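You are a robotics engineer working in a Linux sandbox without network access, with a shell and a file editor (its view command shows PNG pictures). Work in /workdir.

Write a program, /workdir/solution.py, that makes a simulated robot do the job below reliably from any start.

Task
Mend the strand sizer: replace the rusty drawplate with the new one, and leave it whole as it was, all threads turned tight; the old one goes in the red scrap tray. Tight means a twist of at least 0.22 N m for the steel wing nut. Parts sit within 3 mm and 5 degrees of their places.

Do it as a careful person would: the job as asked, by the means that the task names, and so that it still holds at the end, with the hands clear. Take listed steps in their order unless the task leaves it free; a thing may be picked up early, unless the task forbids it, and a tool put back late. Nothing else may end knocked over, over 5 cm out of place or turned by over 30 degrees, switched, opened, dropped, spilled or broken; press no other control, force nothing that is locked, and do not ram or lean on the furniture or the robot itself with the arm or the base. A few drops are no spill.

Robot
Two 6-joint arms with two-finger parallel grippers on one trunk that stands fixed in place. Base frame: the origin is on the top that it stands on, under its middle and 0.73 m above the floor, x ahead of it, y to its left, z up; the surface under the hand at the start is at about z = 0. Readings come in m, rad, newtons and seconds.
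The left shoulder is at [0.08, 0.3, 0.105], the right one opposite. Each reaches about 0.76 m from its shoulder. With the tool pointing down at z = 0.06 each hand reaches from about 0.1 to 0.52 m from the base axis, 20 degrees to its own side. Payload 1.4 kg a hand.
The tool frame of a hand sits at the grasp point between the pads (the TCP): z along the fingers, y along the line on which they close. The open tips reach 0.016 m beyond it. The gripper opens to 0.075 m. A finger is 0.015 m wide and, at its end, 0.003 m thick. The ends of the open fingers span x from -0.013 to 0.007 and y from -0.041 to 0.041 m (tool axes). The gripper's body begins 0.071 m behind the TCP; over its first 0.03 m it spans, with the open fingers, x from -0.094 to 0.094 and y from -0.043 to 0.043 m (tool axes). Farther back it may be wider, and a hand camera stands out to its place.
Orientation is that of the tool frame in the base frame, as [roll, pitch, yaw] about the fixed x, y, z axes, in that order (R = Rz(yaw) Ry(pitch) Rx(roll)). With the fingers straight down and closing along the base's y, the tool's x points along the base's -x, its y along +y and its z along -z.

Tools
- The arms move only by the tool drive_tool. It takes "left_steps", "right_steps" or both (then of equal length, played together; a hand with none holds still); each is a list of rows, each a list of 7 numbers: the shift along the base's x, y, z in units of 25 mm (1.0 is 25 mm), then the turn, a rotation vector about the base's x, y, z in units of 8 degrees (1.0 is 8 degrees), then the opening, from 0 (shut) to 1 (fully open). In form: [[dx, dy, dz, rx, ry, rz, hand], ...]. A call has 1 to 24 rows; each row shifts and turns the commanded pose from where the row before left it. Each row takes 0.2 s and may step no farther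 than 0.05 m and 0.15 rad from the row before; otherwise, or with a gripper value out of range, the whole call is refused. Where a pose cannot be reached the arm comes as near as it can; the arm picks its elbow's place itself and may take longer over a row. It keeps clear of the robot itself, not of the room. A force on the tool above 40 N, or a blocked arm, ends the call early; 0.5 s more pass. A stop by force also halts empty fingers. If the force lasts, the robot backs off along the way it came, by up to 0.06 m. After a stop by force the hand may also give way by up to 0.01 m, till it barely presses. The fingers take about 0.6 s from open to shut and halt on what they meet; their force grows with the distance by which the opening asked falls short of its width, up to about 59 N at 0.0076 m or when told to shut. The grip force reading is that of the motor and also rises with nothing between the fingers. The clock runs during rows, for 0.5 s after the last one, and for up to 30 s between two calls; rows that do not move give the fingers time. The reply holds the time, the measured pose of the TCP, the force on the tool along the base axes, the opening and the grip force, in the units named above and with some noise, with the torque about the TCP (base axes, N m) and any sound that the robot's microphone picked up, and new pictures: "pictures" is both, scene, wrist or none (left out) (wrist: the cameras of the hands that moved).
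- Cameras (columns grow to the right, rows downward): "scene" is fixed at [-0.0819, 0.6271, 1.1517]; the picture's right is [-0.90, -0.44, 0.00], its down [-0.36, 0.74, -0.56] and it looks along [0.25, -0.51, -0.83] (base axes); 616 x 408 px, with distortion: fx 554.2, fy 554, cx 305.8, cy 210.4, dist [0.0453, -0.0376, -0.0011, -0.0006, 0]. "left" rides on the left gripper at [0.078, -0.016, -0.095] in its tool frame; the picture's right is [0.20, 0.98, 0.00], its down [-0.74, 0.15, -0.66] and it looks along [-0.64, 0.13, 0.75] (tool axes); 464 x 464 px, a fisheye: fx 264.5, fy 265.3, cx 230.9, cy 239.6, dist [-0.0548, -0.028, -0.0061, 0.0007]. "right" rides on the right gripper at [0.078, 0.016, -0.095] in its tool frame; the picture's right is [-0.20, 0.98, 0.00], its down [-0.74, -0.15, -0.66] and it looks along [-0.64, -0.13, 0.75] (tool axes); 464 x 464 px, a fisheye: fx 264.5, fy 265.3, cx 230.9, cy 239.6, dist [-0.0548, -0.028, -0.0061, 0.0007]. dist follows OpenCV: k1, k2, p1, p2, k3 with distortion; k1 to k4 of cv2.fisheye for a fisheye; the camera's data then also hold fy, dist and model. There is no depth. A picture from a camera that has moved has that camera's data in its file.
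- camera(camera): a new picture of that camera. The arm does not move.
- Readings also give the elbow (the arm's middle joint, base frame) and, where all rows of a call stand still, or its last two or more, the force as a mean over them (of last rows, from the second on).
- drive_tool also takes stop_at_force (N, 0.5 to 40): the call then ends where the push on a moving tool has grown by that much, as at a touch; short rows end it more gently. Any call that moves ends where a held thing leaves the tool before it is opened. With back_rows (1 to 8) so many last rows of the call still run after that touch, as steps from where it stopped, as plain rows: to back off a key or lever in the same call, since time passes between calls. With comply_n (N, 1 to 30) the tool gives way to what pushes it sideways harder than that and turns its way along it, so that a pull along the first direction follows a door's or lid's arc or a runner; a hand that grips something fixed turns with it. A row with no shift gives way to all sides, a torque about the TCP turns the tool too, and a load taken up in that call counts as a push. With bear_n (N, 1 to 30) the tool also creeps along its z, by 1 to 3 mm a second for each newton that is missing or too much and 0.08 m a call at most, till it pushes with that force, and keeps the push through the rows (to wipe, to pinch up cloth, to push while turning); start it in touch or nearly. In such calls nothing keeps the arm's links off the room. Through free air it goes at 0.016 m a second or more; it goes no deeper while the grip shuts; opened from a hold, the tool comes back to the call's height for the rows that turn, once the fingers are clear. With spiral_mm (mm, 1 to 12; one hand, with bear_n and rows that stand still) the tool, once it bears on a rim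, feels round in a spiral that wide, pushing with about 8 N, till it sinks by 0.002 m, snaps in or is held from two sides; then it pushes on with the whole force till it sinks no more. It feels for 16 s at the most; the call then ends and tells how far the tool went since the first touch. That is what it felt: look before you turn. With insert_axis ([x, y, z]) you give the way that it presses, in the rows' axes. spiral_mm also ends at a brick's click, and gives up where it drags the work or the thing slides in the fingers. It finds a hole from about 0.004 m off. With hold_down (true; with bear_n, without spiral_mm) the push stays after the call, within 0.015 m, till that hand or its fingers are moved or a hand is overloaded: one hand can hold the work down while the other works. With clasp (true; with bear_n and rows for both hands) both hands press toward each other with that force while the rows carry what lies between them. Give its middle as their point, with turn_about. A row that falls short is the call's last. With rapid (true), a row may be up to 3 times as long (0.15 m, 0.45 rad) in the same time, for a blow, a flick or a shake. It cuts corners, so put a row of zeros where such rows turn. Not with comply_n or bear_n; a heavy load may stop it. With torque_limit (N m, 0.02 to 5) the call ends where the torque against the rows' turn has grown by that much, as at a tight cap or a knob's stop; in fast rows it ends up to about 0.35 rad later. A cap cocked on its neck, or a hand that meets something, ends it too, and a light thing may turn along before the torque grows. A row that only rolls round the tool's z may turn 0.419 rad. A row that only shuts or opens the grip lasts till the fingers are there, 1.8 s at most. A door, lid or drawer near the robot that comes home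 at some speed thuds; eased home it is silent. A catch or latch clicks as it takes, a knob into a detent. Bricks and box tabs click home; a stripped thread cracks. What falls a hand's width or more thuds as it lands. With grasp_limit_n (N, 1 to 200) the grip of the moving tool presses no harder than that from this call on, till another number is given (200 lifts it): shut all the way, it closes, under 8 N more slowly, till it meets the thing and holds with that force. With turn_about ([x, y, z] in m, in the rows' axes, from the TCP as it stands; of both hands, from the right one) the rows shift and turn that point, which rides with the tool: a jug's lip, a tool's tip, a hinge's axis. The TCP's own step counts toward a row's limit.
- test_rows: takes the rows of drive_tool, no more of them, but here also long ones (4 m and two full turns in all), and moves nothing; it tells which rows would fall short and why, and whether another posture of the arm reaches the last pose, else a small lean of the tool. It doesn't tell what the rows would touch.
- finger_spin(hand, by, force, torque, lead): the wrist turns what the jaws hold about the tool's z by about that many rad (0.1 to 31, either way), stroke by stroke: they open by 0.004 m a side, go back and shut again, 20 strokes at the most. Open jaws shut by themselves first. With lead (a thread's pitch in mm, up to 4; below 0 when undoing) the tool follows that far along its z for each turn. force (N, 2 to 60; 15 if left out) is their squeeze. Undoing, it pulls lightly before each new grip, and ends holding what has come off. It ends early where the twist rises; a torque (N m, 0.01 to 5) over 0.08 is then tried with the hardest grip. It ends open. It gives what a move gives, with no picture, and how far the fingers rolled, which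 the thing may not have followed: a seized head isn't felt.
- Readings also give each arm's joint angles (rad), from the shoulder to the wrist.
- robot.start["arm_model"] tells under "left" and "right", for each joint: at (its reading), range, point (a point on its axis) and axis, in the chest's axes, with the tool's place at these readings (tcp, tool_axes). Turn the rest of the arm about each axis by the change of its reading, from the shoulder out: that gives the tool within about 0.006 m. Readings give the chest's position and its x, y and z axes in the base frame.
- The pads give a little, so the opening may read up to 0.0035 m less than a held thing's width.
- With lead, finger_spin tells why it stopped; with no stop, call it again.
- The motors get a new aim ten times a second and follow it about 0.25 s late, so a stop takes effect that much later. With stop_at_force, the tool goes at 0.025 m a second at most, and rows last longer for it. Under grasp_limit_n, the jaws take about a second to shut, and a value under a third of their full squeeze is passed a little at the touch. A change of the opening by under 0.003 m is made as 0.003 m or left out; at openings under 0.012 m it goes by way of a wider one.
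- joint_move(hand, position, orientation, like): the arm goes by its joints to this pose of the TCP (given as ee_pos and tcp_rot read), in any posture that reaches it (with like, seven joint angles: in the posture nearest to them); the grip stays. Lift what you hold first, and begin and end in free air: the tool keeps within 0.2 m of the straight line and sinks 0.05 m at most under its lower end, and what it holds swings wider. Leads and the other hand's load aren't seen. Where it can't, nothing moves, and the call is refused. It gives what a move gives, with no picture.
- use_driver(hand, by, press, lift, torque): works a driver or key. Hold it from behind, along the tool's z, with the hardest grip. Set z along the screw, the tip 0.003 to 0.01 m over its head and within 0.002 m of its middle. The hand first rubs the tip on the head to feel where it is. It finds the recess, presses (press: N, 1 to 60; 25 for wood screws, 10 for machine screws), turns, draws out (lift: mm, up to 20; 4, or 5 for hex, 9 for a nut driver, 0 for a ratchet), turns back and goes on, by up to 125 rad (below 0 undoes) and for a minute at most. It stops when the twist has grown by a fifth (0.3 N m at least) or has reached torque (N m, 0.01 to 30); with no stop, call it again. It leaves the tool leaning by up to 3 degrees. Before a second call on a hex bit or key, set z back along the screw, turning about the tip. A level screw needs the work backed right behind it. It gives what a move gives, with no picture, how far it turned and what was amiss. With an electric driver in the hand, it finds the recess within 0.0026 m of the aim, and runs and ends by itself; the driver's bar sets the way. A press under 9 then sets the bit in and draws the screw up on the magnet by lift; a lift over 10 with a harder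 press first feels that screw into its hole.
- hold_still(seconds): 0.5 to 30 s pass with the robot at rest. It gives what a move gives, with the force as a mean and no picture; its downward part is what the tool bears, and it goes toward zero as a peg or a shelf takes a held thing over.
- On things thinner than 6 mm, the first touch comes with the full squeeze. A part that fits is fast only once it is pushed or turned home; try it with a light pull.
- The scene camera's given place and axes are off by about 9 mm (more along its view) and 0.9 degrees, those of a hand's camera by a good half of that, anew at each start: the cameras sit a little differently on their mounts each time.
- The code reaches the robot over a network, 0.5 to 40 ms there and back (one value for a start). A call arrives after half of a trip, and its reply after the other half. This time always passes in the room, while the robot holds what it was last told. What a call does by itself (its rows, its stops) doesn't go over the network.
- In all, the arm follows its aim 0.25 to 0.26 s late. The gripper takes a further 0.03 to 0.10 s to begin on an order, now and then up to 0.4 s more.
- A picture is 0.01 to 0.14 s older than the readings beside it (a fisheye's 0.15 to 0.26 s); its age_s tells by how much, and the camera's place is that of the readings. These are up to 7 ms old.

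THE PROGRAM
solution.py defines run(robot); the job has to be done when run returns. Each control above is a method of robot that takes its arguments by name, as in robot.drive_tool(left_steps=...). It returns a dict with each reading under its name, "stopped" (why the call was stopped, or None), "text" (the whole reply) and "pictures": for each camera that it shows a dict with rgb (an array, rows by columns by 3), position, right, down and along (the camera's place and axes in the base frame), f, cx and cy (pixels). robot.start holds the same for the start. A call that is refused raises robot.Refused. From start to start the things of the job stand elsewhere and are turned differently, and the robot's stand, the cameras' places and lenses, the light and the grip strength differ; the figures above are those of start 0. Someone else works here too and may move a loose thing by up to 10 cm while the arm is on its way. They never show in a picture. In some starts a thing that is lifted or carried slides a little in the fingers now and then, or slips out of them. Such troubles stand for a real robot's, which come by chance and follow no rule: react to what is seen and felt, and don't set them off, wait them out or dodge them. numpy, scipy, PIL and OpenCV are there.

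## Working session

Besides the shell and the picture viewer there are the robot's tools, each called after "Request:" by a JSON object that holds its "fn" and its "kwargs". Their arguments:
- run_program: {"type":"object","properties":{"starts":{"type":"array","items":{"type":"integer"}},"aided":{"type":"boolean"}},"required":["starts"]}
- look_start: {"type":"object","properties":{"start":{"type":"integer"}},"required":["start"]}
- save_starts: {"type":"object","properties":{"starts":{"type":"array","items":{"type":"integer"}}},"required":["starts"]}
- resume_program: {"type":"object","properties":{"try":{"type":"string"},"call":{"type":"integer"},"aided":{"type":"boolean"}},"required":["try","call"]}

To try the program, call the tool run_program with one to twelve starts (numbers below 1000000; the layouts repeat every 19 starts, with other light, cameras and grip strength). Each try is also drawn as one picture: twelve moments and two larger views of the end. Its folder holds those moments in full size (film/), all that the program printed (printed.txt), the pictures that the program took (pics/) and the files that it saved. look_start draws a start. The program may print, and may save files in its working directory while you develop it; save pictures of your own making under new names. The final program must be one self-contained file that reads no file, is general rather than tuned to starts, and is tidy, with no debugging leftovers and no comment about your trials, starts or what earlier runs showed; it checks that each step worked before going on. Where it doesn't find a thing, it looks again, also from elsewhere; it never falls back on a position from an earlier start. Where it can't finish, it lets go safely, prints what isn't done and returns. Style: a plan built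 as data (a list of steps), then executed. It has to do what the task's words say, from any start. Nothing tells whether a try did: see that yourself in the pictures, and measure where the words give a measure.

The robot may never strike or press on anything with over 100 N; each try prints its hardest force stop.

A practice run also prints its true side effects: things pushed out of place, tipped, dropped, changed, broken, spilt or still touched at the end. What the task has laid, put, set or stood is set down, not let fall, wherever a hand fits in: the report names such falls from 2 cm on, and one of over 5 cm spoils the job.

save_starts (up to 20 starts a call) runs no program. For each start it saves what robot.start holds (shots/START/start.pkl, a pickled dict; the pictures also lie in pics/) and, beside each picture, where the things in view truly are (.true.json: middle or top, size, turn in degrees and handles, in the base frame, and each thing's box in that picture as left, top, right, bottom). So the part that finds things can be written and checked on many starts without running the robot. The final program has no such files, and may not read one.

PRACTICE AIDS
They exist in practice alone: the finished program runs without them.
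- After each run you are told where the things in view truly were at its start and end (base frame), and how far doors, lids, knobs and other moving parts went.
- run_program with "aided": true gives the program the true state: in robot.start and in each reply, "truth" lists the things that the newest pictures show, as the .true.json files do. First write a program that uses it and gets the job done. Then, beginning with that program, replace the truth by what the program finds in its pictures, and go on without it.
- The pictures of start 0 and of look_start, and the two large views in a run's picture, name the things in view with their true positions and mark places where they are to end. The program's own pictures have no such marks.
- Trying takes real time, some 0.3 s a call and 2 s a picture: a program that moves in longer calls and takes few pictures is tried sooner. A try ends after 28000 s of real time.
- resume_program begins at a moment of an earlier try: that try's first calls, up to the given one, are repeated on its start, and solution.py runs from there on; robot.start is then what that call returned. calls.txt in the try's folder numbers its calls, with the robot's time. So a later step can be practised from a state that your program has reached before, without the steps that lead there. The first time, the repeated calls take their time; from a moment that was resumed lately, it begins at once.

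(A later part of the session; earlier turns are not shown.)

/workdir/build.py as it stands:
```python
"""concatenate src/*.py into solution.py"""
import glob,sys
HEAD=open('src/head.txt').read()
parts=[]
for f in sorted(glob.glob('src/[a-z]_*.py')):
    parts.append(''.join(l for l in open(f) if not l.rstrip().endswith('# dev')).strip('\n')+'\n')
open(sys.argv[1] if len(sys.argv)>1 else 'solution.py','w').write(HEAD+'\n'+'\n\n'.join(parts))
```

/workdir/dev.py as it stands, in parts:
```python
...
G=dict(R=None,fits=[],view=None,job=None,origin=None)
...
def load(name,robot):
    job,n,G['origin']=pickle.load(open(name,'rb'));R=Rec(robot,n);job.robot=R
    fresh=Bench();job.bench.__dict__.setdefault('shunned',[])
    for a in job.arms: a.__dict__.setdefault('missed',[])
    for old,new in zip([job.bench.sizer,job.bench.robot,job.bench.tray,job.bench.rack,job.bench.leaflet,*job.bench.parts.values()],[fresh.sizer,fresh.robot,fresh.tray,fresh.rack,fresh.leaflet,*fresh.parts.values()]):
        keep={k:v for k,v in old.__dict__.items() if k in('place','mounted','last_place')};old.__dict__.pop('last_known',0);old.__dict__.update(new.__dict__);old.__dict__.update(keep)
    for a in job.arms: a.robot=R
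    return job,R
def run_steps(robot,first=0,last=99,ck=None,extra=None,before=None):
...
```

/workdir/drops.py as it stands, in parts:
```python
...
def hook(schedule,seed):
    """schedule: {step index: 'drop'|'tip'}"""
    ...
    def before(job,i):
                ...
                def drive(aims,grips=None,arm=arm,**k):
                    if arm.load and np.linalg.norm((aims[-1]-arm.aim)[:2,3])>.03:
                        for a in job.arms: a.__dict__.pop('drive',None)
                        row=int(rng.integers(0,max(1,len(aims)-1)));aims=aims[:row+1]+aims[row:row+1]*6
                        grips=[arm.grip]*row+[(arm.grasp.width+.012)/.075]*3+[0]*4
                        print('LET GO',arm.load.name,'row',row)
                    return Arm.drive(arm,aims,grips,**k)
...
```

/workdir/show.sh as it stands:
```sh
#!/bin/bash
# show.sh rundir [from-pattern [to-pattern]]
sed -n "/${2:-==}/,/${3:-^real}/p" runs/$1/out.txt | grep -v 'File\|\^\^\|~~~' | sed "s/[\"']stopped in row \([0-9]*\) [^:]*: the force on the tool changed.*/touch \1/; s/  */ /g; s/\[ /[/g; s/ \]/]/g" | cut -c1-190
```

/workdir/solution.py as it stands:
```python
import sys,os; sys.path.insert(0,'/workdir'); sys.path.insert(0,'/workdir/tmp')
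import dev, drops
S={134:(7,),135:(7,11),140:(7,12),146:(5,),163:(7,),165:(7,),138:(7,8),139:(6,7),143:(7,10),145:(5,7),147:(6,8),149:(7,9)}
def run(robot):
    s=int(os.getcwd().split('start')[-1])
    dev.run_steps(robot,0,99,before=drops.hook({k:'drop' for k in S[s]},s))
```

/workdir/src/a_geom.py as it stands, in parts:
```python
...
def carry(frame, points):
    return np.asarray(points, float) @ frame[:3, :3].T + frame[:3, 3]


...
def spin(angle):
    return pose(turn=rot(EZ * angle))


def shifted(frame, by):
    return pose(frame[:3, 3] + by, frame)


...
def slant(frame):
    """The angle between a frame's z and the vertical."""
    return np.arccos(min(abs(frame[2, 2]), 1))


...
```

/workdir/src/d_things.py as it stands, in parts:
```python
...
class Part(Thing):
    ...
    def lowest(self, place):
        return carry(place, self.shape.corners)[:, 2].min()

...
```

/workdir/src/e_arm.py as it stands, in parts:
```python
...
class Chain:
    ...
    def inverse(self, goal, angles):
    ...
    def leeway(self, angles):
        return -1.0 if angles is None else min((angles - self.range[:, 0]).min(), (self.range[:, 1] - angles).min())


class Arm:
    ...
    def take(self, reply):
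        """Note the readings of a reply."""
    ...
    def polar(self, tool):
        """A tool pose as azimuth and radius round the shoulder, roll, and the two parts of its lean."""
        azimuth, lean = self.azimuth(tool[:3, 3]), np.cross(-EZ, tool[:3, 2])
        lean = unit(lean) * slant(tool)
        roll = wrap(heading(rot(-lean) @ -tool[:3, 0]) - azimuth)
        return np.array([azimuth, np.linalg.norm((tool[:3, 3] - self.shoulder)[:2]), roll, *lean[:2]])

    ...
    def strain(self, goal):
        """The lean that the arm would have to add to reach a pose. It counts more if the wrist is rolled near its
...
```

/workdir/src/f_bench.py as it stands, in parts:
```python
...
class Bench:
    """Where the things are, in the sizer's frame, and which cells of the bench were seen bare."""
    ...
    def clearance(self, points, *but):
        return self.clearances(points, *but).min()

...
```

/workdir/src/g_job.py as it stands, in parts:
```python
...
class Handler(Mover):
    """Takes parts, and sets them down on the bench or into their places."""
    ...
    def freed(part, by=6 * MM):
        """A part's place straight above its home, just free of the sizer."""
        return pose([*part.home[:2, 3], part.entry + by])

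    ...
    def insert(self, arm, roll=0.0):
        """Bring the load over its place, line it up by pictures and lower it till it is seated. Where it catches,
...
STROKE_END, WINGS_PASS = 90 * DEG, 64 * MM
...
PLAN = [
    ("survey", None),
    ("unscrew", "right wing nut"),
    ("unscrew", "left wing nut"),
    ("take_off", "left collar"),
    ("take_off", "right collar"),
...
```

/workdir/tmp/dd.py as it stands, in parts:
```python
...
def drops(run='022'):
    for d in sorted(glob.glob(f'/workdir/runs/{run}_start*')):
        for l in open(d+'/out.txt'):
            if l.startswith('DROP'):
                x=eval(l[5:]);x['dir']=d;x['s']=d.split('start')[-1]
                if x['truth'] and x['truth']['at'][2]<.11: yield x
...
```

```bash
cd /workdir && cat > tmp/mock.py <<'E'
"""kinematic dry runs of the put-on steps with a part displaced"""
import sys,io,glob,contextlib;sys.path.insert(0,'/workdir')
import dev
from dev import *
class Dummy:
    start={};Refused=KeyError
dev.G['R']=None
LOG=[]
def drive(a,aims,grips=None,**k):
    job=a.job
    for i,aim in enumerate(aims):
        q=a.chain.inverse(aim,a.angles)
        if q is None or a.chain.leeway(q)<0: LOG.append('UNREACH');continue
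        if abs(q-a.angles).max()>.7: LOG.append('JUMP')
        a.angles=q;a.aim=a.reading=aim
        if grips: a.grip=grips[i];a.gap=max(a.grip*.075,getattr(a,'floor',0))
        if a.load and not a.load.thin and k.get('stop_at_force') and a.load.lowest(a.tool@a.held)<0: return 'force'
    a.force=np.zeros(3)
Arm.drive=drive
def grip(arm,part,grasp): arm.gap=grasp.width;arm.grip=0
Handler.grip=staticmethod(grip)
Bench.look=lambda s,arm,**k:None
Bench.follow=lambda s,v,t:True
Bench.seated=lambda s,*a:True
_ch=Handler.choose
def choose(s,part,*p):
    r=_ch(s,part,*p)
    if not part.mounted: LOG.append(r and f'{r[0].side[0]}{r[1].makeshift:.1f}/{np.degrees(r[0].strain(part.place@r[1].tool)):.0f}/r{r[0].polar(part.place@r[1].tool)[1]:.2f}/{np.degrees(r[0].polar(part.place@r[1].tool)[2]):.0f}')
    return r
Handler.choose=choose
_pk=Handler.parking
def parking(s,arm,part,*a):
    r=_pk(s,arm,part,*a)
    if arm.load is part: LOG.append(f'park{(r[:2,3]*1000).round().astype(int).tolist()}')
    return r
Handler.parking=parking
def fresh(d,i):
    job,R=dev.load(f'{d}/ck{i}.pkl',Dummy())
    for a in job.arms: a.job=job;a.aim=a.reading
    return job
if __name__=='__main__':
    rng=np.random.default_rng(int(sys.argv[1]))
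    for d in sys.argv[2:]:
        for i in (8,9,10,11,12):
            if not os.path.exists(f'{d}/ck{i}.pkl'): continue
            for rep in range(3):
                job=fresh(d,i);b=job.bench;part=b.parts[PLAN[i][1]];P=part.place;part.place=None
                for _ in range(200):
                    Q=shifted(P,carry(spin(rng.uniform(0,7)),EX*rng.uniform(.05,.1)))@spin(rng.uniform(-.5,.5))
                    pts=carry(Q,part.points)
                    if b.clearance(pts)>.008 and carry(inv(b.robot.place),pts)[:,0].min()>-.02: break
                part.place=Q;LOG.clear();t0=time.time();res='ok'
                try:
                    arm=job.take(part,job.freed(part),*[part.home]*(i<11));job.insert(arm,*[STROKE_END]*(i>10))
                    res=f'ok {arm.side[0]} lean {np.degrees(slant(arm.tool)):.0f} tilt {np.degrees(slant(arm.tool@arm.held)):.0f} roll {np.degrees(arm.polar(arm.tool)[2]):.0f}'
                except Trouble as e: res='TROUBLE '+str(e)
                print(d[-7:],i,(Q[:2,3]*1000).round(),LOG,res,f'{time.time()-t0:.0f}s',flush=True)
E
for d in runs/027_* runs/030_* runs/026_*; do [ -f $d/ck12.pkl ] && echo -n "$d:$(( ${d##*start} % 19 )) "; done; echo
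export OMP_NUM_THREADS=1 OPENBLAS_NUM_THREADS=1
(timeout 550 python3 tmp/mock.py 1 runs/034_start135 runs/030_start144 runs/027_start127 > tmp/m1.txt 2>&1 &  timeout 550 python3 tmp/mock.py 2 runs/027_start113 runs/027_start121 runs/027_start131 runs/027_start133 > tmp/m2.txt 2>&1; wait); cat tmp/m1.txt tmp/m2.txt
```

```text
runs/027_start120:6 runs/027_start121:7 runs/027_start122:8 runs/027_start126:12 runs/027_start127:13 runs/027_start128:14 runs/027_start129:15 runs/027_start130:16 runs/027_start131:17 runs/027_start132:18 runs/027_start133:0 runs/030_start136:3 runs/030_start137:4 runs/030_start141:8 runs/030_start142:9 runs/030_start144:11 runs/030_start148:15 
tart135 8 [-161.   58.] ['l0.0/0/r0.18/-32'] ok l lean 0 tilt 0 roll -44 2s
tart135 8 [-158.  -10.] ['l0.0/0/r0.26/-20'] ok l lean 0 tilt 0 roll -42 2s
tart135 8 [-92.  54.] ['l0.0/0/r0.21/-22'] ok l lean 0 tilt 0 roll -44 1s
tart135 9 [-120. -113.] ['r0.0/0/r0.27/19'] ok r lean 0 tilt 0 roll -0 1s
tart135 9 [ -13. -144.] ['l0.0/0/r0.44/-26', 'park[-180, -150]', 'r0.0/0/r0.21/-19'] ok r lean 0 tilt 0 roll -0 5s
tart135 9 [-112. -127.] ['r0.0/0/r0.26/22'] ok r lean 0 tilt 0 roll -0 1s
tart135 10 [-130.  137.] ['l0.0/0/r0.14/56'] ok l lean 0 tilt 0 roll -0 1s
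tart135 10 [-114.  109.] ['l0.0/0/r0.17/-50'] ok l lean 0 tilt 0 roll 0 1s
tart135 10 [-149.  132.] ['l0.0/0/r0.13/71'] ok l lean 0 tilt 0 roll -0 5s
tart135 11 [148. 118.] ['l0.0/2/r0.39/118'] ok l lean 0 tilt 0 roll 90 2s
tart135 11 [144.  -2.] ['l0.0/0/r0.44/-40'] ok l lean 0 tilt 0 roll 90 1s
tart135 11 [114.  93.] ['l0.0/0/r0.36/-46'] ok l lean 0 tilt 0 roll 90 1s
tart135 12 [ 180. -176.] ['r2.9/0/r0.43/4', 'park[90, -150]', 'r0.0/0/r0.37/11'] ok r lean 0 tilt 0 roll 90 9s
tart135 12 [ 119. -239.] ['r0.0/0/r0.36/-2'] ok r lean 0 tilt 0 roll 90 1s
tart135 12 [ 95. -70.] ['r0.0/0/r0.43/5'] ok r lean 0 tilt 0 roll 90 1s
tart144 8 [ 174. -474.] ['r0.0/0/r0.43/-77'] ok r lean 5 tilt 0 roll 35 7s
tart144 8 [  98. -488.] ['r0.0/0/r0.39/-83'] ok r lean 0 tilt 0 roll 35 8s
tart144 8 [ 120. -507.] ['r0.0/0/r0.42/-82'] ok r lean 0 tilt 0 roll 35 7s
tart144 9 [  99. -407.] ['r0.0/0/r0.33/-52'] ok r lean 0 tilt 0 roll 0 3s
tart144 9 [  67. -350.] ['r0.0/0/r0.26/-56'] ok r lean 0 tilt 0 roll -0 5s
tart144 9 [  74. -359.] ['r0.0/0/r0.27/-27'] ok r lean 0 tilt 0 roll -0 5s
tart144 10 [  90. -376.] ['r0.0/0/r0.30/-49'] ok r lean 0 tilt 0 roll 0 4s
tart144 10 [  28. -396.] ['r0.0/0/r0.28/13'] ok r lean 0 tilt 0 roll 0 4s
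tart144 10 [ 124. -278.] ['r0.0/0/r0.26/-75'] ok r lean 0 tilt 0 roll 0 3s
tart144 11 [-120.  293.] ['r0.0/0/r0.45/63'] ok r lean 0 tilt 0 roll 90 1s
tart144 11 [-72. 165.] ['l0.0/0/r0.27/27'] ok l lean 0 tilt 0 roll 90 1s
tart144 11 [-139.  223.] ['r0.0/0/r0.38/35'] ok r lean 0 tilt 0 roll 90 2s
tart144 12 [-152. -399.] ['r0.0/0/r0.25/-2'] ok r lean 0 tilt 0 roll 90 1s
tart144 12 [ -22. -424.] ['r0.0/0/r0.28/-38'] ok r lean 0 tilt 0 roll 90 2s
tart144 12 [ -17. -384.] ['r0.0/0/r0.25/-9'] ok r lean 0 tilt 0 roll 90 1s
tart127 8 [-124.  119.] ['r0.0/0/r0.27/23'] ok r lean 15 tilt 0 roll 49 2s
tart127 8 [-126.  144.] ['r0.0/0/r0.29/26'] ok r lean 15 tilt 0 roll 49 2s
tart127 8 [-119.  131.] ['l0.0/0/r0.30/11'] ok l lean 15 tilt 0 roll -20 2s
tart127 9 [ 116. -320.] ['r0.0/0/r0.32/-13'] ok r lean 0 tilt 0 roll -0 1s
tart127 9 [ 141. -297.] ['r0.0/0/r0.34/-59'] ok r lean 0 tilt 0 roll -0 2s
tart127 9 [ 101. -209.] ['r0.0/0/r0.27/-20'] ok r lean 0 tilt 0 roll -0 1s
tart127 10 [ 156. -173.] ['r0.0/0/r0.32/111'] ok r lean 0 tilt 0 roll -0 1s
tart127 10 [  55. -251.] ['r0.0/0/r0.24/-4'] ok r lean 0 tilt 0 roll -0 1s
tart127 10 [ 128. -204.] ['r0.0/0/r0.30/-62'] ok r lean 0 tilt 0 roll 0 1s
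tart127 11 [-109.  164.] ['r0.0/0/r0.33/-101'] ok r lean 0 tilt 0 roll 90 1s
tart127 11 [-80. 297.] ['r0.0/0/r0.46/73'] ok r lean 0 tilt 0 roll 90 1s
tart127 11 [-145.  238.] ['r0.0/0/r0.40/89'] ok r lean 0 tilt 0 roll 90 1s
tart127 12 [ 112. -171.] ['r0.0/0/r0.28/84'] ok r lean 0 tilt 0 roll 90 1s
tart127 12 [114.  -7.] ['r0.0/0/r0.32/55'] ok r lean 0 tilt 0 roll 90 1s
tart127 12 [  75. -137.] ['r0.0/0/r0.24/62'] ok r lean 0 tilt 0 roll 90 1s
tart113 8 [-117.   61.] ['r0.0/0/r0.33/36'] ok r lean 0 tilt 0 roll 40 2s
tart113 8 [-87.  49.] ['r0.0/0/r0.33/11'] ok r lean 0 tilt 0 roll 40 2s
tart113 8 [-109.  -80.] ['r0.0/0/r0.21/12'] ok r lean 0 tilt 0 roll 40 2s
tart113 9 [  53. -266.] ['r0.0/0/r0.27/12'] ok r lean 0 tilt 0 roll 0 1s
tart113 9 [  26. -148.] ['r0.0/0/r0.27/-93'] ok r lean 0 tilt 0 roll 0 1s
tart113 9 [  88. -226.] ['r0.0/0/r0.31/1'] ok r lean 0 tilt 0 roll 0 1s
tart113 10 [-85. 263.] ['l0.0/0/r0.15/-81'] ok l lean 0 tilt 0 roll 0 1s
tart113 10 [-171.  134.] ['l0.0/0/r0.21/8'] ok l lean 0 tilt 0 roll 0 1s
tart113 10 [-194.  177.] ['l0.0/0/r0.16/28'] ok l lean 0 tilt 0 roll 0 1s
tart113 11 [140. 135.] ['l0.0/0/r0.41/-48'] ok l lean 0 tilt 0 roll 90 1s
tart113 11 [143.  46.] ['l0.0/0/r0.46/-67'] ok l lean 0 tilt 0 roll 90 1s
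tart113 11 [121. 157.] ['l0.0/0/r0.39/-55'] ok l lean 0 tilt 0 roll 90 1s
tart121 8 [-129.  -51.] ['r0.0/0/r0.16/41'] ok r lean 0 tilt 0 roll 40 2s
tart121 8 [-149.  104.] ['l0.0/0/r0.28/10'] ok l lean 15 tilt 0 roll -25 2s
tart121 8 [-146.   -6.] ['r0.0/0/r0.20/-12'] ok r lean 0 tilt 0 roll 40 1s
tart121 9 [ 88. -98.] ['r0.0/0/r0.28/56'] ok r lean 0 tilt 0 roll -0 1s
tart121 9 [  54. -229.] ['r0.0/0/r0.23/28'] ok r lean 0 tilt 0 roll -0 3s
tart121 9 [ 100. -100.] ['r0.0/0/r0.29/78'] ok r lean 0 tilt 0 roll -0 1s
tart121 10 [146. 103.] ['r0.0/0/r0.45/98'] ok r lean 0 tilt 0 roll -0 2s
tart121 10 [109. 140.] ['r0.0/0/r0.45/67'] ok r lean 0 tilt 0 roll -0 1s
tart121 10 [134. 139.] ['r0.0/0/r0.46/45'] ok r lean 0 tilt 0 roll -0 1s
tart121 11 [-142.  193.] ['r0.0/0/r0.40/-87'] ok r lean 0 tilt 0 roll 90 1s
tart121 11 [-109.  249.] ['r0.0/0/r0.46/-70'] ok r lean 0 tilt 0 roll 90 1s
tart121 11 [-88. 254.] ['r0.0/0/r0.47/-98'] ok r lean 0 tilt 0 roll 90 1s
tart121 12 [116.  72.] ['r0.0/0/r0.40/-2'] ok r lean 0 tilt 0 roll 90 4s
tart121 12 [133.  63.] ['l0.0/0/r0.45/-68', 'park[100, 110]', 'r0.0/0/r0.42/41'] ok r lean 0 tilt 0 roll 90 16s
tart121 12 [87. 79.] ['r0.0/0/r0.39/9'] ok r lean 0 tilt 0 roll 90 1s
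tart131 8 [-113.   53.] ['l0.0/0/r0.25/-45'] ok l lean 0 tilt 0 roll -38 2s
tart131 8 [-155.   32.] ['l0.0/0/r0.25/-35'] ok l lean 5 tilt 0 roll -38 1s
tart131 8 [-120.  -96.] ['l0.0/0/r0.38/-23'] ok l lean 0 tilt 0 roll -38 2s
tart131 9 [  59. -232.] ['r0.0/0/r0.30/40'] ok r lean 0 tilt 0 roll -0 1s
tart131 9 [  49. -225.] ['r0.0/0/r0.29/-1'] ok r lean 0 tilt 0 roll -0 1s
tart131 9 [ 134. -208.] ['r0.0/0/r0.37/91'] ok r lean 0 tilt 0 roll -0 2s
tart131 10 [-162.  185.] ['l0.0/0/r0.12/76'] ok l lean 0 tilt 0 roll -0 8s
tart131 10 [-74. 255.] ['l0.0/0/r0.15/-125'] ok l lean 0 tilt 0 roll 0 8s
tart131 10 [-126.  218.] ['l0.0/0/r0.12/53'] ok l lean 0 tilt 0 roll -0 9s
tart131 11 [164.  82.] ['l0.0/0/r0.43/-46'] ok l lean 0 tilt 0 roll 90 1s
tart131 11 [160.  44.] ['l0.0/0/r0.45/-38'] ok l lean 0 tilt 0 roll 90 1s
tart131 11 [170.  98.] ['l0.0/0/r0.43/-79'] ok l lean 0 tilt 0 roll 90 1s
tart131 12 [161. -13.] ['l0.0/0/r0.48/-71', 'park[-180, 110]', 'r0.0/0/r0.42/36'] ok r lean 0 tilt 0 roll 90 7s
tart131 12 [  57. -166.] ['r0.0/2/r0.32/-124'] ok r lean 0 tilt 0 roll 90 1s
tart131 12 [183. -47.] ['r3.4/0/r0.48/6', 'park[100, -110]', 'r0.0/0/r0.38/29'] ok r lean 0 tilt 0 roll 90 8s
tart133 8 [-106.  -61.] ['r0.0/0/r0.20/37'] ok r lean 5 tilt 0 roll 34 1s
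tart133 8 [-136.   58.] ['r0.0/0/r0.32/13'] ok r lean 5 tilt 0 roll 32 5s
tart133 8 [-112.   56.] ['l0.0/0/r0.29/14'] ok l lean 5 tilt 0 roll -24 2s
tart133 9 [  79. -121.] ['r0.0/0/r0.29/17'] ok r lean 0 tilt 0 roll -0 1s
tart133 9 [  55. -230.] ['r0.0/0/r0.22/63'] ok r lean 0 tilt 0 roll -0 1s
tart133 9 [  76. -236.] ['r0.0/0/r0.25/85'] ok r lean 0 tilt 0 roll -0 1s
tart133 10 [-87. 243.] ['l0.0/0/r0.12/65'] ok l lean 0 tilt 0 roll -0 2s
tart133 10 [-70. 260.] ['l0.0/0/r0.12/-83'] ok l lean 0 tilt 0 roll 0 6s
tart133 10 [-102.  220.] ['l0.0/0/r0.13/47'] ok l lean 0 tilt 0 roll -0 1s
tart133 11 [147.  -5.] ['r0.0/0/r0.41/69', 'park[100, 30]', 'l0.0/0/r0.40/-39'] ok l lean 0 tilt 0 roll 90 5s
tart133 11 [135.   9.] ['l0.0/0/r0.44/-67'] ok l lean 0 tilt 0 roll 90 1s
tart133 11 [89. 22.] ['l0.0/1/r0.40/119'] ok l lean 0 tilt 0 roll 90 1s
tart133 12 [140. -41.] ['r0.0/0/r0.38/21'] ok r lean 0 tilt 0 roll 90 1s
tart133 12 [ 121. -159.] ['r3.4/0/r0.30/29', 'park[100, -90]', 'r0.0/0/r0.32/27'] ok r lean 0 tilt 0 roll 90 9s
tart133 12 [  97. -129.] ['r0.0/0/r0.30/38'] ok r lean 0 tilt 0 roll 90 1s
```

```bash
cd /workdir && cat > tmp/stub.py <<'E'
import sys,os; sys.path.insert(0,'/workdir'); sys.path.insert(0,'/workdir/tmp')
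import dev, drops
S={134:(7,),135:(11,),140:(7,),163:(9,),138:(8,),139:(6,),143:(7,),150:(1,8),151:(2,6),152:(3,12),153:(4,5),154:(6,10)}
def run(robot):
    s=int(os.getcwd().split('start')[-1])
    dev.run_steps(robot,0,99,before=drops.hook({k:'drop' for k in S[s]},s))
E
sed -i 's/row=int(rng.integers(0,max(1,len(aims)-1)))/row=int(rng.integers(1,max(2,len(aims)-1)))/' drops.py
cp tmp/stub.py solution.py; python3 build.py tmp/b.py && python3 -c "import sys;sys.path.insert(0,'tmp');import b"
```

```text
(no output)
```

Request:
{"fn": "run_program", "kwargs": {"starts": [134,135,140,163,138,139,143,150,151,152,153,154], "aided": true}}

```text
start 134: the program ran to its end; ended at 1788 s after 990 calls; force stops 0; side effects: none; picture: runs/035_start134/film.png
truly, at the start (base frame, m): new drawplate middle [0.23, -0.29, 0.034], turned -90.0 degrees; green clamp bar middle [0.23, -0.04, 0.088], turned -90.0 degrees; brass collar middle [0.23, 0.034, 0.103], turned -90.0 degrees; brass collar middle [0.23, -0.114, 0.103], turned -90.0 degrees; steel wing nut middle [0.23, 0.034, 0.122], turned -90.0 degrees; steel wing nut middle [0.23, -0.114, 0.122], turned -90.0 degrees; sizer scrap top [0.25, 0.22, 0.004], turned -90.0 degrees; red scrap tray middle [0.25, 0.22, 0.015], turned -90.0 degrees; leaflet middle [0.521, -0.058, 0.133], turned -109.0 degrees; narrow key stave middle [0.335, 0.72, 0.073], turned 180.0 degrees
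truly, at the end (base frame, m): new drawplate middle [0.23, -0.039, 0.052], turned -90.0 degrees; green clamp bar middle [0.23, -0.04, 0.088], turned -90.0 degrees; brass collar middle [0.23, 0.035, 0.103], turned -85.0 degrees; brass collar middle [0.229, -0.114, 0.103], turned -133.0 degrees; steel wing nut middle [0.23, 0.034, 0.122], turned 6.0 degrees; steel wing nut middle [0.23, -0.114, 0.122], turned -78.0 degrees; rusty drawplate middle [0.232, 0.22, 0.005], turned -90.0 degrees; sizer scrap top [0.25, 0.22, 0.004], turned -90.0 degrees; red scrap tray middle [0.25, 0.22, 0.015], turned -90.0 degrees; leaflet middle [0.521, -0.058, 0.133], turned -109.0 degrees

start 135: the program ran to its end; ended at 732 s after 431 calls; force stops 0; side effects: none; picture: runs/035_start135/film.png
truly, at the start (base frame, m): new drawplate middle [0.28, -0.19, 0.034], turned -90.0 degrees; green clamp bar middle [0.28, 0.06, 0.088], turned -90.0 degrees; brass collar middle [0.28, 0.134, 0.103], turned -90.0 degrees; brass collar middle [0.28, -0.014, 0.103], turned -90.0 degrees; steel wing nut middle [0.28, 0.134, 0.122], turned -90.0 degrees; steel wing nut middle [0.28, -0.014, 0.122], turned -90.0 degrees; rusty drawplate middle [0.28, 0.06, 0.052], turned -90.0 degrees; sizer scrap top [0.3, 0.32, 0.004], turned -90.0 degrees; red scrap tray middle [0.3, 0.32, 0.015], turned -90.0 degrees; leaflet middle [0.592, -0.07, 0.133], turned -71.0 degrees
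truly, at the end (base frame, m): new drawplate middle [0.28, 0.06, 0.052], turned -90.0 degrees; green clamp bar middle [0.28, 0.061, 0.088], turned -90.0 degrees; brass collar middle [0.28, 0.133, 0.103], turned -37.0 degrees; brass collar middle [0.28, -0.014, 0.103], turned -97.0 degrees; steel wing nut middle [0.399, 0.058, 0.008], turned -135.0 degrees; steel wing nut middle [0.368, -0.09, 0.012], turned -154.0 degrees; rusty drawplate middle [0.283, 0.324, 0.005], turned 98.0 degrees; sizer scrap top [0.3, 0.32, 0.004], turned -90.0 degrees; red scrap tray middle [0.3, 0.32, 0.015], turned -90.0 degrees; leaflet middle [0.592, -0.07, 0.133], turned -71.0 degrees
GAVE UP 11 screw_on left wing nut

start 140: the program ran to its end; ended at 1309 s after 868 calls; force stops 0; side effects: none; picture: runs/035_start140/film.png
truly, at the start (base frame, m): new drawplate middle [0.23, -0.34, 0.034], turned -90.0 degrees; green clamp bar middle [0.23, -0.09, 0.088], turned -90.0 degrees; brass collar middle [0.23, -0.016, 0.103], turned -90.0 degrees; brass collar middle [0.23, -0.164, 0.103], turned -90.0 degrees; steel wing nut middle [0.23, -0.016, 0.122], turned -90.0 degrees; steel wing nut middle [0.23, -0.164, 0.122], turned -90.0 degrees; rusty drawplate middle [0.23, -0.09, 0.052], turned -90.0 degrees; sizer scrap top [0.25, 0.17, 0.004], turned -90.0 degrees; red scrap tray middle [0.25, 0.17, 0.015], turned -90.0 degrees; leaflet middle [0.493, -0.006, 0.133], turned -101.0 degrees; narrow key stave middle [0.335, 0.67, 0.073], turned 180.0 degrees
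truly, at the end (base frame, m): new drawplate middle [0.23, -0.09, 0.052], turned -90.0 degrees; green clamp bar middle [0.23, -0.09, 0.088], turned -91.0 degrees; brass collar middle [0.231, -0.016, 0.103], turned -121.0 degrees; brass collar middle [0.23, -0.163, 0.103], turned -91.0 degrees; steel wing nut middle [0.23, -0.016, 0.122], turned -67.0 degrees; steel wing nut middle [0.23, -0.164, 0.122], turned -84.0 degrees; rusty drawplate middle [0.23, 0.171, 0.005], turned -89.0 degrees; sizer scrap top [0.25, 0.17, 0.004], turned -90.0 degrees; red scrap tray middle [0.25, 0.17, 0.015], turned -90.0 degrees; narrow key stave middle [0.335, 0.67, 0.073], turned 180.0 degrees; leaflet middle [0.495, -0.006, 0.133], turned -101.0 degrees; narrow key stave middle [0.335, 0.765, 0.073], turned 180.0 degrees

start 163: the program ran to its end; ended at 1040 s after 545 calls; force stops 0; side effects: none; picture: runs/035_start163/film.png
truly, at the start (base frame, m): new drawplate middle [0.18, -0.39, 0.034], turned -90.0 degrees; green clamp bar middle [0.18, -0.14, 0.088], turned -90.0 degrees; brass collar middle [0.18, -0.066, 0.103], turned -90.0 degrees; brass collar middle [0.18, -0.214, 0.103], turned -90.0 degrees; steel wing nut middle [0.18, -0.066, 0.122], turned -90.0 degrees; steel wing nut middle [0.18, -0.214, 0.122], turned -90.0 degrees; rusty drawplate middle [0.18, -0.14, 0.052], turned -90.0 degrees; sizer scrap top [0.2, 0.12, 0.004], turned -90.0 degrees; leaflet middle [0.429, -0.275, 0.133], turned -82.0 degrees; red scrap tray middle [0.2, 0.12, 0.015], turned -90.0 degrees; narrow key stave middle [0.285, 0.62, 0.073], turned 180.0 degrees; narrow key stave middle [0.285, 0.715, 0.073], turned 180.0 degrees
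truly, at the end (base frame, m): new drawplate middle [0.18, -0.14, 0.052], turned -90.0 degrees; green clamp bar middle [0.18, -0.141, 0.088], turned -90.0 degrees; brass collar middle [0.179, -0.067, 0.103], turned -147.0 degrees; brass collar middle [0.18, -0.214, 0.103], turned -80.0 degrees; steel wing nut middle [0.18, -0.066, 0.122], turned -60.0 degrees; steel wing nut middle [0.18, -0.214, 0.122], turned -77.0 degrees; rusty drawplate middle [0.18, 0.119, 0.005], turned -93.0 degrees; sizer scrap top [0.2, 0.12, 0.004], turned -90.0 degrees; leaflet middle [0.429, -0.275, 0.133], turned -82.0 degrees; red scrap tray middle [0.2, 0.12, 0.015], turned -90.0 degrees

start 138: the program ran to its end; ended at 726 s after 442 calls; force stops 0; side effects: none; picture: runs/035_start138/film.png
truly, at the start (base frame, m): new drawplate middle [0.28, -0.24, 0.034], turned -90.0 degrees; green clamp bar middle [0.28, 0.01, 0.088], turned -90.0 degrees; brass collar middle [0.28, 0.084, 0.103], turned -90.0 degrees; brass collar middle [0.28, -0.064, 0.103], turned -90.0 degrees; steel wing nut middle [0.28, 0.084, 0.122], turned -90.0 degrees; steel wing nut middle [0.28, -0.064, 0.122], turned -90.0 degrees; rusty drawplate middle [0.28, 0.01, 0.052], turned -90.0 degrees; sizer scrap top [0.3, 0.27, 0.004], turned -90.0 degrees; red scrap tray middle [0.3, 0.27, 0.015], turned -90.0 degrees; leaflet middle [0.594, 0.038, 0.133], turned -100.0 degrees
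truly, at the end (base frame, m): new drawplate middle [0.28, 0.009, 0.052], turned -90.0 degrees; green clamp bar middle [0.431, 0.329, 0.008], turned 91.0 degrees; brass collar middle [0.19, 0.181, 0.007], turned -120.0 degrees; brass collar middle [0.201, -0.162, 0.007], turned -60.0 degrees; steel wing nut middle [0.381, 0.082, 0.012], turned -60.0 degrees; steel wing nut middle [0.39, -0.089, 0.012], turned -119.0 degrees; rusty drawplate middle [0.283, 0.268, 0.005], turned -90.0 degrees; sizer scrap top [0.3, 0.27, 0.004], turned -90.0 degrees; red scrap tray middle [0.3, 0.27, 0.015], turned -90.0 degrees; leaflet middle [0.594, 0.038, 0.133], turned -100.0 degrees
GAVE UP 8 put_on clamp bar

start 139: the program ran to its end; ended at 994 s after 557 calls; force stops 0; side effects: none; picture: runs/035_start139/film.png
truly, at the start (base frame, m): new drawplate middle [0.23, -0.29, 0.034], turned -90.0 degrees; green clamp bar middle [0.23, -0.04, 0.088], turned -90.0 degrees; brass collar middle [0.23, 0.034, 0.103], turned -90.0 degrees; brass collar middle [0.23, -0.114, 0.103], turned -90.0 degrees; steel wing nut middle [0.23, 0.034, 0.122], turned -90.0 degrees; steel wing nut middle [0.23, -0.114, 0.122], turned -90.0 degrees; rusty drawplate middle [0.23, -0.04, 0.052], turned -90.0 degrees; sizer scrap top [0.25, 0.22, 0.004], turned -90.0 degrees; red scrap tray middle [0.25, 0.22, 0.015], turned -90.0 degrees; leaflet middle [0.502, -0.111, 0.133], turned -74.0 degrees; narrow key stave middle [0.335, 0.72, 0.073], turned 180.0 degrees
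truly, at the end (base frame, m): new drawplate middle [0.23, -0.04, 0.052], turned -90.0 degrees; green clamp bar middle [0.23, -0.04, 0.088], turned -90.0 degrees; brass collar middle [0.229, 0.034, 0.103], turned -57.0 degrees; brass collar middle [0.229, -0.115, 0.103], turned -130.0 degrees; steel wing nut middle [0.23, 0.034, 0.122], turned 5.0 degrees; steel wing nut middle [0.23, -0.114, 0.122], turned -81.0 degrees; rusty drawplate middle [0.232, 0.222, 0.005], turned -87.0 degrees; sizer scrap top [0.25, 0.22, 0.004], turned -90.0 degrees; red scrap tray middle [0.25, 0.22, 0.015], turned -90.0 degrees; leaflet middle [0.502, -0.111, 0.133], turned -74.0 degrees

start 143: the program ran to its end; ended at 1091 s after 698 calls; force stops 0; side effects: none; picture: runs/035_start143/film.png
truly, at the start (base frame, m): new drawplate middle [0.28, -0.29, 0.034], turned -90.0 degrees; green clamp bar middle [0.28, -0.04, 0.088], turned -90.0 degrees; brass collar middle [0.28, 0.034, 0.103], turned -90.0 degrees; brass collar middle [0.28, -0.114, 0.103], turned -90.0 degrees; steel wing nut middle [0.28, 0.034, 0.122], turned -90.0 degrees; steel wing nut middle [0.28, -0.114, 0.122], turned -90.0 degrees; rusty drawplate middle [0.28, -0.04, 0.052], turned -90.0 degrees; sizer scrap top [0.3, 0.22, 0.004], turned -90.0 degrees; red scrap tray middle [0.3, 0.22, 0.015], turned -90.0 degrees; leaflet middle [0.542, -0.168, 0.133], turned -95.0 degrees; narrow key stave middle [0.385, 0.72, 0.073], turned 180.0 degrees
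truly, at the end (base frame, m):

start 150: the program ran to its end; ended at 944 s after 601 calls; force stops 0; side effects: none; picture: runs/035_start150/film.png
truly, at the start (base frame, m): new drawplate middle [0.28, -0.24, 0.034], turned -90.0 degrees; green clamp bar middle [0.28, 0.01, 0.088], turned -90.0 degrees; brass collar middle [0.28, 0.084, 0.103], turned -90.0 degrees; brass collar middle [0.28, -0.064, 0.103], turned -90.0 degrees; steel wing nut middle [0.28, 0.084, 0.122], turned -90.0 degrees; steel wing nut middle [0.28, -0.064, 0.122], turned -90.0 degrees; rusty drawplate middle [0.28, 0.01, 0.052], turned -90.0 degrees; sizer scrap top [0.3, 0.27, 0.004], turned -90.0 degrees; red scrap tray middle [0.3, 0.27, 0.015], turned -90.0 degrees; leaflet middle [0.566, -0.117, 0.133], turned -109.0 degrees
truly, at the end (base frame, m): new drawplate middle [0.28, 0.01, 0.052], turned -90.0 degrees; green clamp bar middle [0.28, 0.01, 0.088], turned -90.0 degrees; brass collar middle [0.28, 0.084, 0.103], turned -77.0 degrees; brass collar middle [0.28, -0.064, 0.103], turned -12.0 degrees; steel wing nut middle [0.28, 0.084, 0.122], turned 8.0 degrees; steel wing nut middle [0.28, -0.064, 0.122], turned -79.0 degrees; rusty drawplate middle [0.285, 0.271, 0.005], turned -90.0 degrees; sizer scrap top [0.3, 0.27, 0.004], turned -90.0 degrees; red scrap tray middle [0.3, 0.27, 0.015], turned -90.0 degrees; leaflet middle [0.566, -0.117, 0.133], turned -109.0 degrees

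start 151: the program ran to its end; ended at 1023 s after 611 calls; force stops 0; side effects: none; picture: runs/035_start151/film.png
truly, at the start (base frame, m): new drawplate middle [0.28, -0.29, 0.034], turned -90.0 degrees; green clamp bar middle [0.28, -0.04, 0.088], turned -90.0 degrees; brass collar middle [0.28, 0.034, 0.103], turned -90.0 degrees; brass collar middle [0.28, -0.114, 0.103], turned -90.0 degrees; steel wing nut middle [0.28, 0.034, 0.122], turned -90.0 degrees; steel wing nut middle [0.28, -0.114, 0.122], turned -90.0 degrees; rusty drawplate middle [0.28, -0.04, 0.052], turned -90.0 degrees; sizer scrap top [0.3, 0.22, 0.004], turned -90.0 degrees; red scrap tray middle [0.3, 0.22, 0.015], turned -90.0 degrees; leaflet middle [0.56, 0.004, 0.133], turned -82.0 degrees; narrow key stave middle [0.385, 0.72, 0.073], turned 180.0 degrees
truly, at the end (base frame, m): new drawplate middle [0.28, -0.04, 0.052], turned -90.0 degrees; green clamp bar middle [0.281, -0.041, 0.088], turned -90.0 degrees; brass collar middle [0.279, 0.034, 0.103], turned -81.0 degrees; brass collar middle [0.28, -0.115, 0.103], turned -19.0 degrees; steel wing nut middle [0.28, 0.034, 0.122], turned -176.0 degrees; steel wing nut middle [0.28, -0.114, 0.122], turned -93.0 degrees; rusty drawplate middle [0.284, 0.219, 0.005], turned -93.0 degrees; sizer scrap top [0.3, 0.22, 0.004], turned -90.0 degrees; red scrap tray middle [0.3, 0.22, 0.015], turned -90.0 degrees; narrow key stave middle [0.385, 0.72, 0.073], turned 180.0 degrees; leaflet middle [0.56, 0.004, 0.133], turned -82.0 degrees

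start 152: the program ran to its end; ended at 923 s after 575 calls; force stops 0; side effects: none; picture: runs/035_start152/film.png
truly, at the start (base frame, m): new drawplate middle [0.23, -0.29, 0.034], turned -90.0 degrees; green clamp bar middle [0.23, -0.04, 0.088], turned -90.0 degrees; brass collar middle [0.23, 0.034, 0.103], turned -90.0 degrees; brass collar middle [0.23, -0.114, 0.103], turned -90.0 degrees; steel wing nut middle [0.23, 0.034, 0.122], turned -90.0 degrees; steel wing nut middle [0.23, -0.114, 0.122], turned -90.0 degrees; sizer scrap top [0.25, 0.22, 0.004], turned -90.0 degrees; red scrap tray middle [0.25, 0.22, 0.015], turned -90.0 degrees; leaflet middle [0.525, -0.066, 0.133], turned -109.0 degrees; narrow key stave middle [0.335, 0.72, 0.073], turned 180.0 degrees
truly, at the end (base frame, m): new drawplate middle [0.23, -0.041, 0.052], turned -90.0 degrees; green clamp bar middle [0.23, -0.039, 0.088], turned -90.0 degrees; brass collar middle [0.23, 0.035, 0.103], turned 32.0 degrees; brass collar middle [0.229, -0.114, 0.103], turned -131.0 degrees; steel wing nut middle [0.23, 0.034, 0.122], turned -8.0 degrees; steel wing nut middle [0.23, -0.114, 0.122], turned -79.0 degrees; rusty drawplate middle [0.228, 0.219, 0.005], turned -86.0 degrees; sizer scrap top [0.25, 0.22, 0.004], turned -90.0 degrees; red scrap tray middle [0.25, 0.22, 0.015], turned -90.0 degrees; leaflet middle [0.525, -0.066, 0.133], turned -109.0 degrees

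start 153: the program ran to its end; ended at 1495 s after 836 calls; force stops 0; side effects: none; picture: runs/035_start153/film.png
truly, at the start (base frame, m): new drawplate middle [0.23, -0.29, 0.034], turned -90.0 degrees; green clamp bar middle [0.23, -0.04, 0.088], turned -90.0 degrees; brass collar middle [0.23, 0.034, 0.103], turned -90.0 degrees; brass collar middle [0.23, -0.114, 0.103], turned -90.0 degrees; steel wing nut middle [0.23, 0.034, 0.122], turned -90.0 degrees; steel wing nut middle [0.23, -0.114, 0.122], turned -90.0 degrees; rusty drawplate middle [0.23, -0.04, 0.052], turned -90.0 degrees; sizer scrap top [0.25, 0.22, 0.004], turned -90.0 degrees; red scrap tray middle [0.25, 0.22, 0.015], turned -90.0 degrees; leaflet middle [0.521, -0.058, 0.133], turned -109.0 degrees; narrow key stave middle [0.335, 0.72, 0.073], turned 180.0 degrees
truly, at the end (base frame, m): new drawplate middle [0.23, -0.29, 0.034], turned -90.0 degrees; green clamp bar middle [0.23, -0.04, 0.088], turned -90.0 degrees; brass collar middle [0.13, 0.131, 0.007], turned -90.0 degrees; brass collar middle [0.369, -0.245, 0.011], turned 157.0 degrees; steel wing nut middle [0.33, 0.041, 0.012], turned -60.0 degrees; steel wing nut middle [0.329, -0.113, 0.012], turned -121.0 degrees; rusty drawplate middle [0.23, -0.04, 0.052], turned -90.0 degrees; sizer scrap top [0.25, 0.22, 0.004], turned -90.0 degrees; red scrap tray middle [0.25, 0.22, 0.015], turned -90.0 degrees; leaflet middle [0.522, -0.058, 0.133], turned -108.0 degrees; narrow key stave middle [0.335, 0.72, 0.073], turned 180.0 degrees
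GAVE UP 4 take_off right collar

start 154: the program ran to its end; ended at 1030 s after 636 calls; force stops 0; side effects: none; picture: runs/035_start154/film.png
truly, at the start (base frame, m): new drawplate middle [0.28, -0.19, 0.034], turned -90.0 degrees; green clamp bar middle [0.28, 0.06, 0.088], turned -90.0 degrees; brass collar middle [0.28, 0.134, 0.103], turned -90.0 degrees; brass collar middle [0.28, -0.014, 0.103], turned -90.0 degrees; steel wing nut middle [0.28, 0.134, 0.122], turned -90.0 degrees; steel wing nut middle [0.28, -0.014, 0.122], turned -90.0 degrees; rusty drawplate middle [0.28, 0.06, 0.052], turned -90.0 degrees; sizer scrap top [0.3, 0.32, 0.004], turned -90.0 degrees; red scrap tray middle [0.3, 0.32, 0.015], turned -90.0 degrees; leaflet middle [0.592, -0.07, 0.133], turned -71.0 degrees
truly, at the end (base frame, m): new drawplate middle [0.28, 0.06, 0.052], turned -90.0 degrees; green clamp bar middle [0.28, 0.06, 0.088], turned -90.0 degrees; brass collar middle [0.28, 0.135, 0.103], turned -20.0 degrees; brass collar middle [0.281, -0.014, 0.103], turned -114.0 degrees; steel wing nut middle [0.28, 0.134, 0.122], turned 14.0 degrees; steel wing nut middle [0.28, -0.014, 0.122], turned -76.0 degrees; rusty drawplate middle [0.284, 0.317, 0.005], turned 94.0 degrees; sizer scrap top [0.3, 0.32, 0.004], turned -90.0 degrees; red scrap tray middle [0.3, 0.32, 0.015], turned -90.0 degrees; leaflet middle [0.592, -0.07, 0.133], turned -71.0 degrees
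```

```bash
cd /workdir && ls && cat brief.sh && wc -l src/* && ls -d runs/* 2>/dev/null | tail -5; ls -d 0* 2>/dev/null | tail -20
```

```text
__pycache__
ba.py
brief.sh
build.py
dev.py
dev0.py
drops.py
dv.py
ed.py
exp.py
kin.py
pics
runs
shapes_dev.py
sheet.py
shots
show.sh
solution.py
src
start0
stats.py
t1.py
t2.py
t3.py
t4.py
tmp
vis0.py
#!/bin/bash
./show.sh "$@" | grep "choose\|Trouble\|^ !\|identify\|LET\|==\|gets_to.*False\|drag\|open_ways\|parking\|GAVE\|Error" | cut -c1-150
      0 src/__pycache__
    102 src/a_geom.py
     73 src/b_solids.py
    237 src/c_view.py
    190 src/d_things.py
    267 src/e_arm.py
    364 src/f_bench.py
    837 src/g_job.py
      5 src/head.txt
   2075 totalwc: src/__pycache__: Is a directory
```

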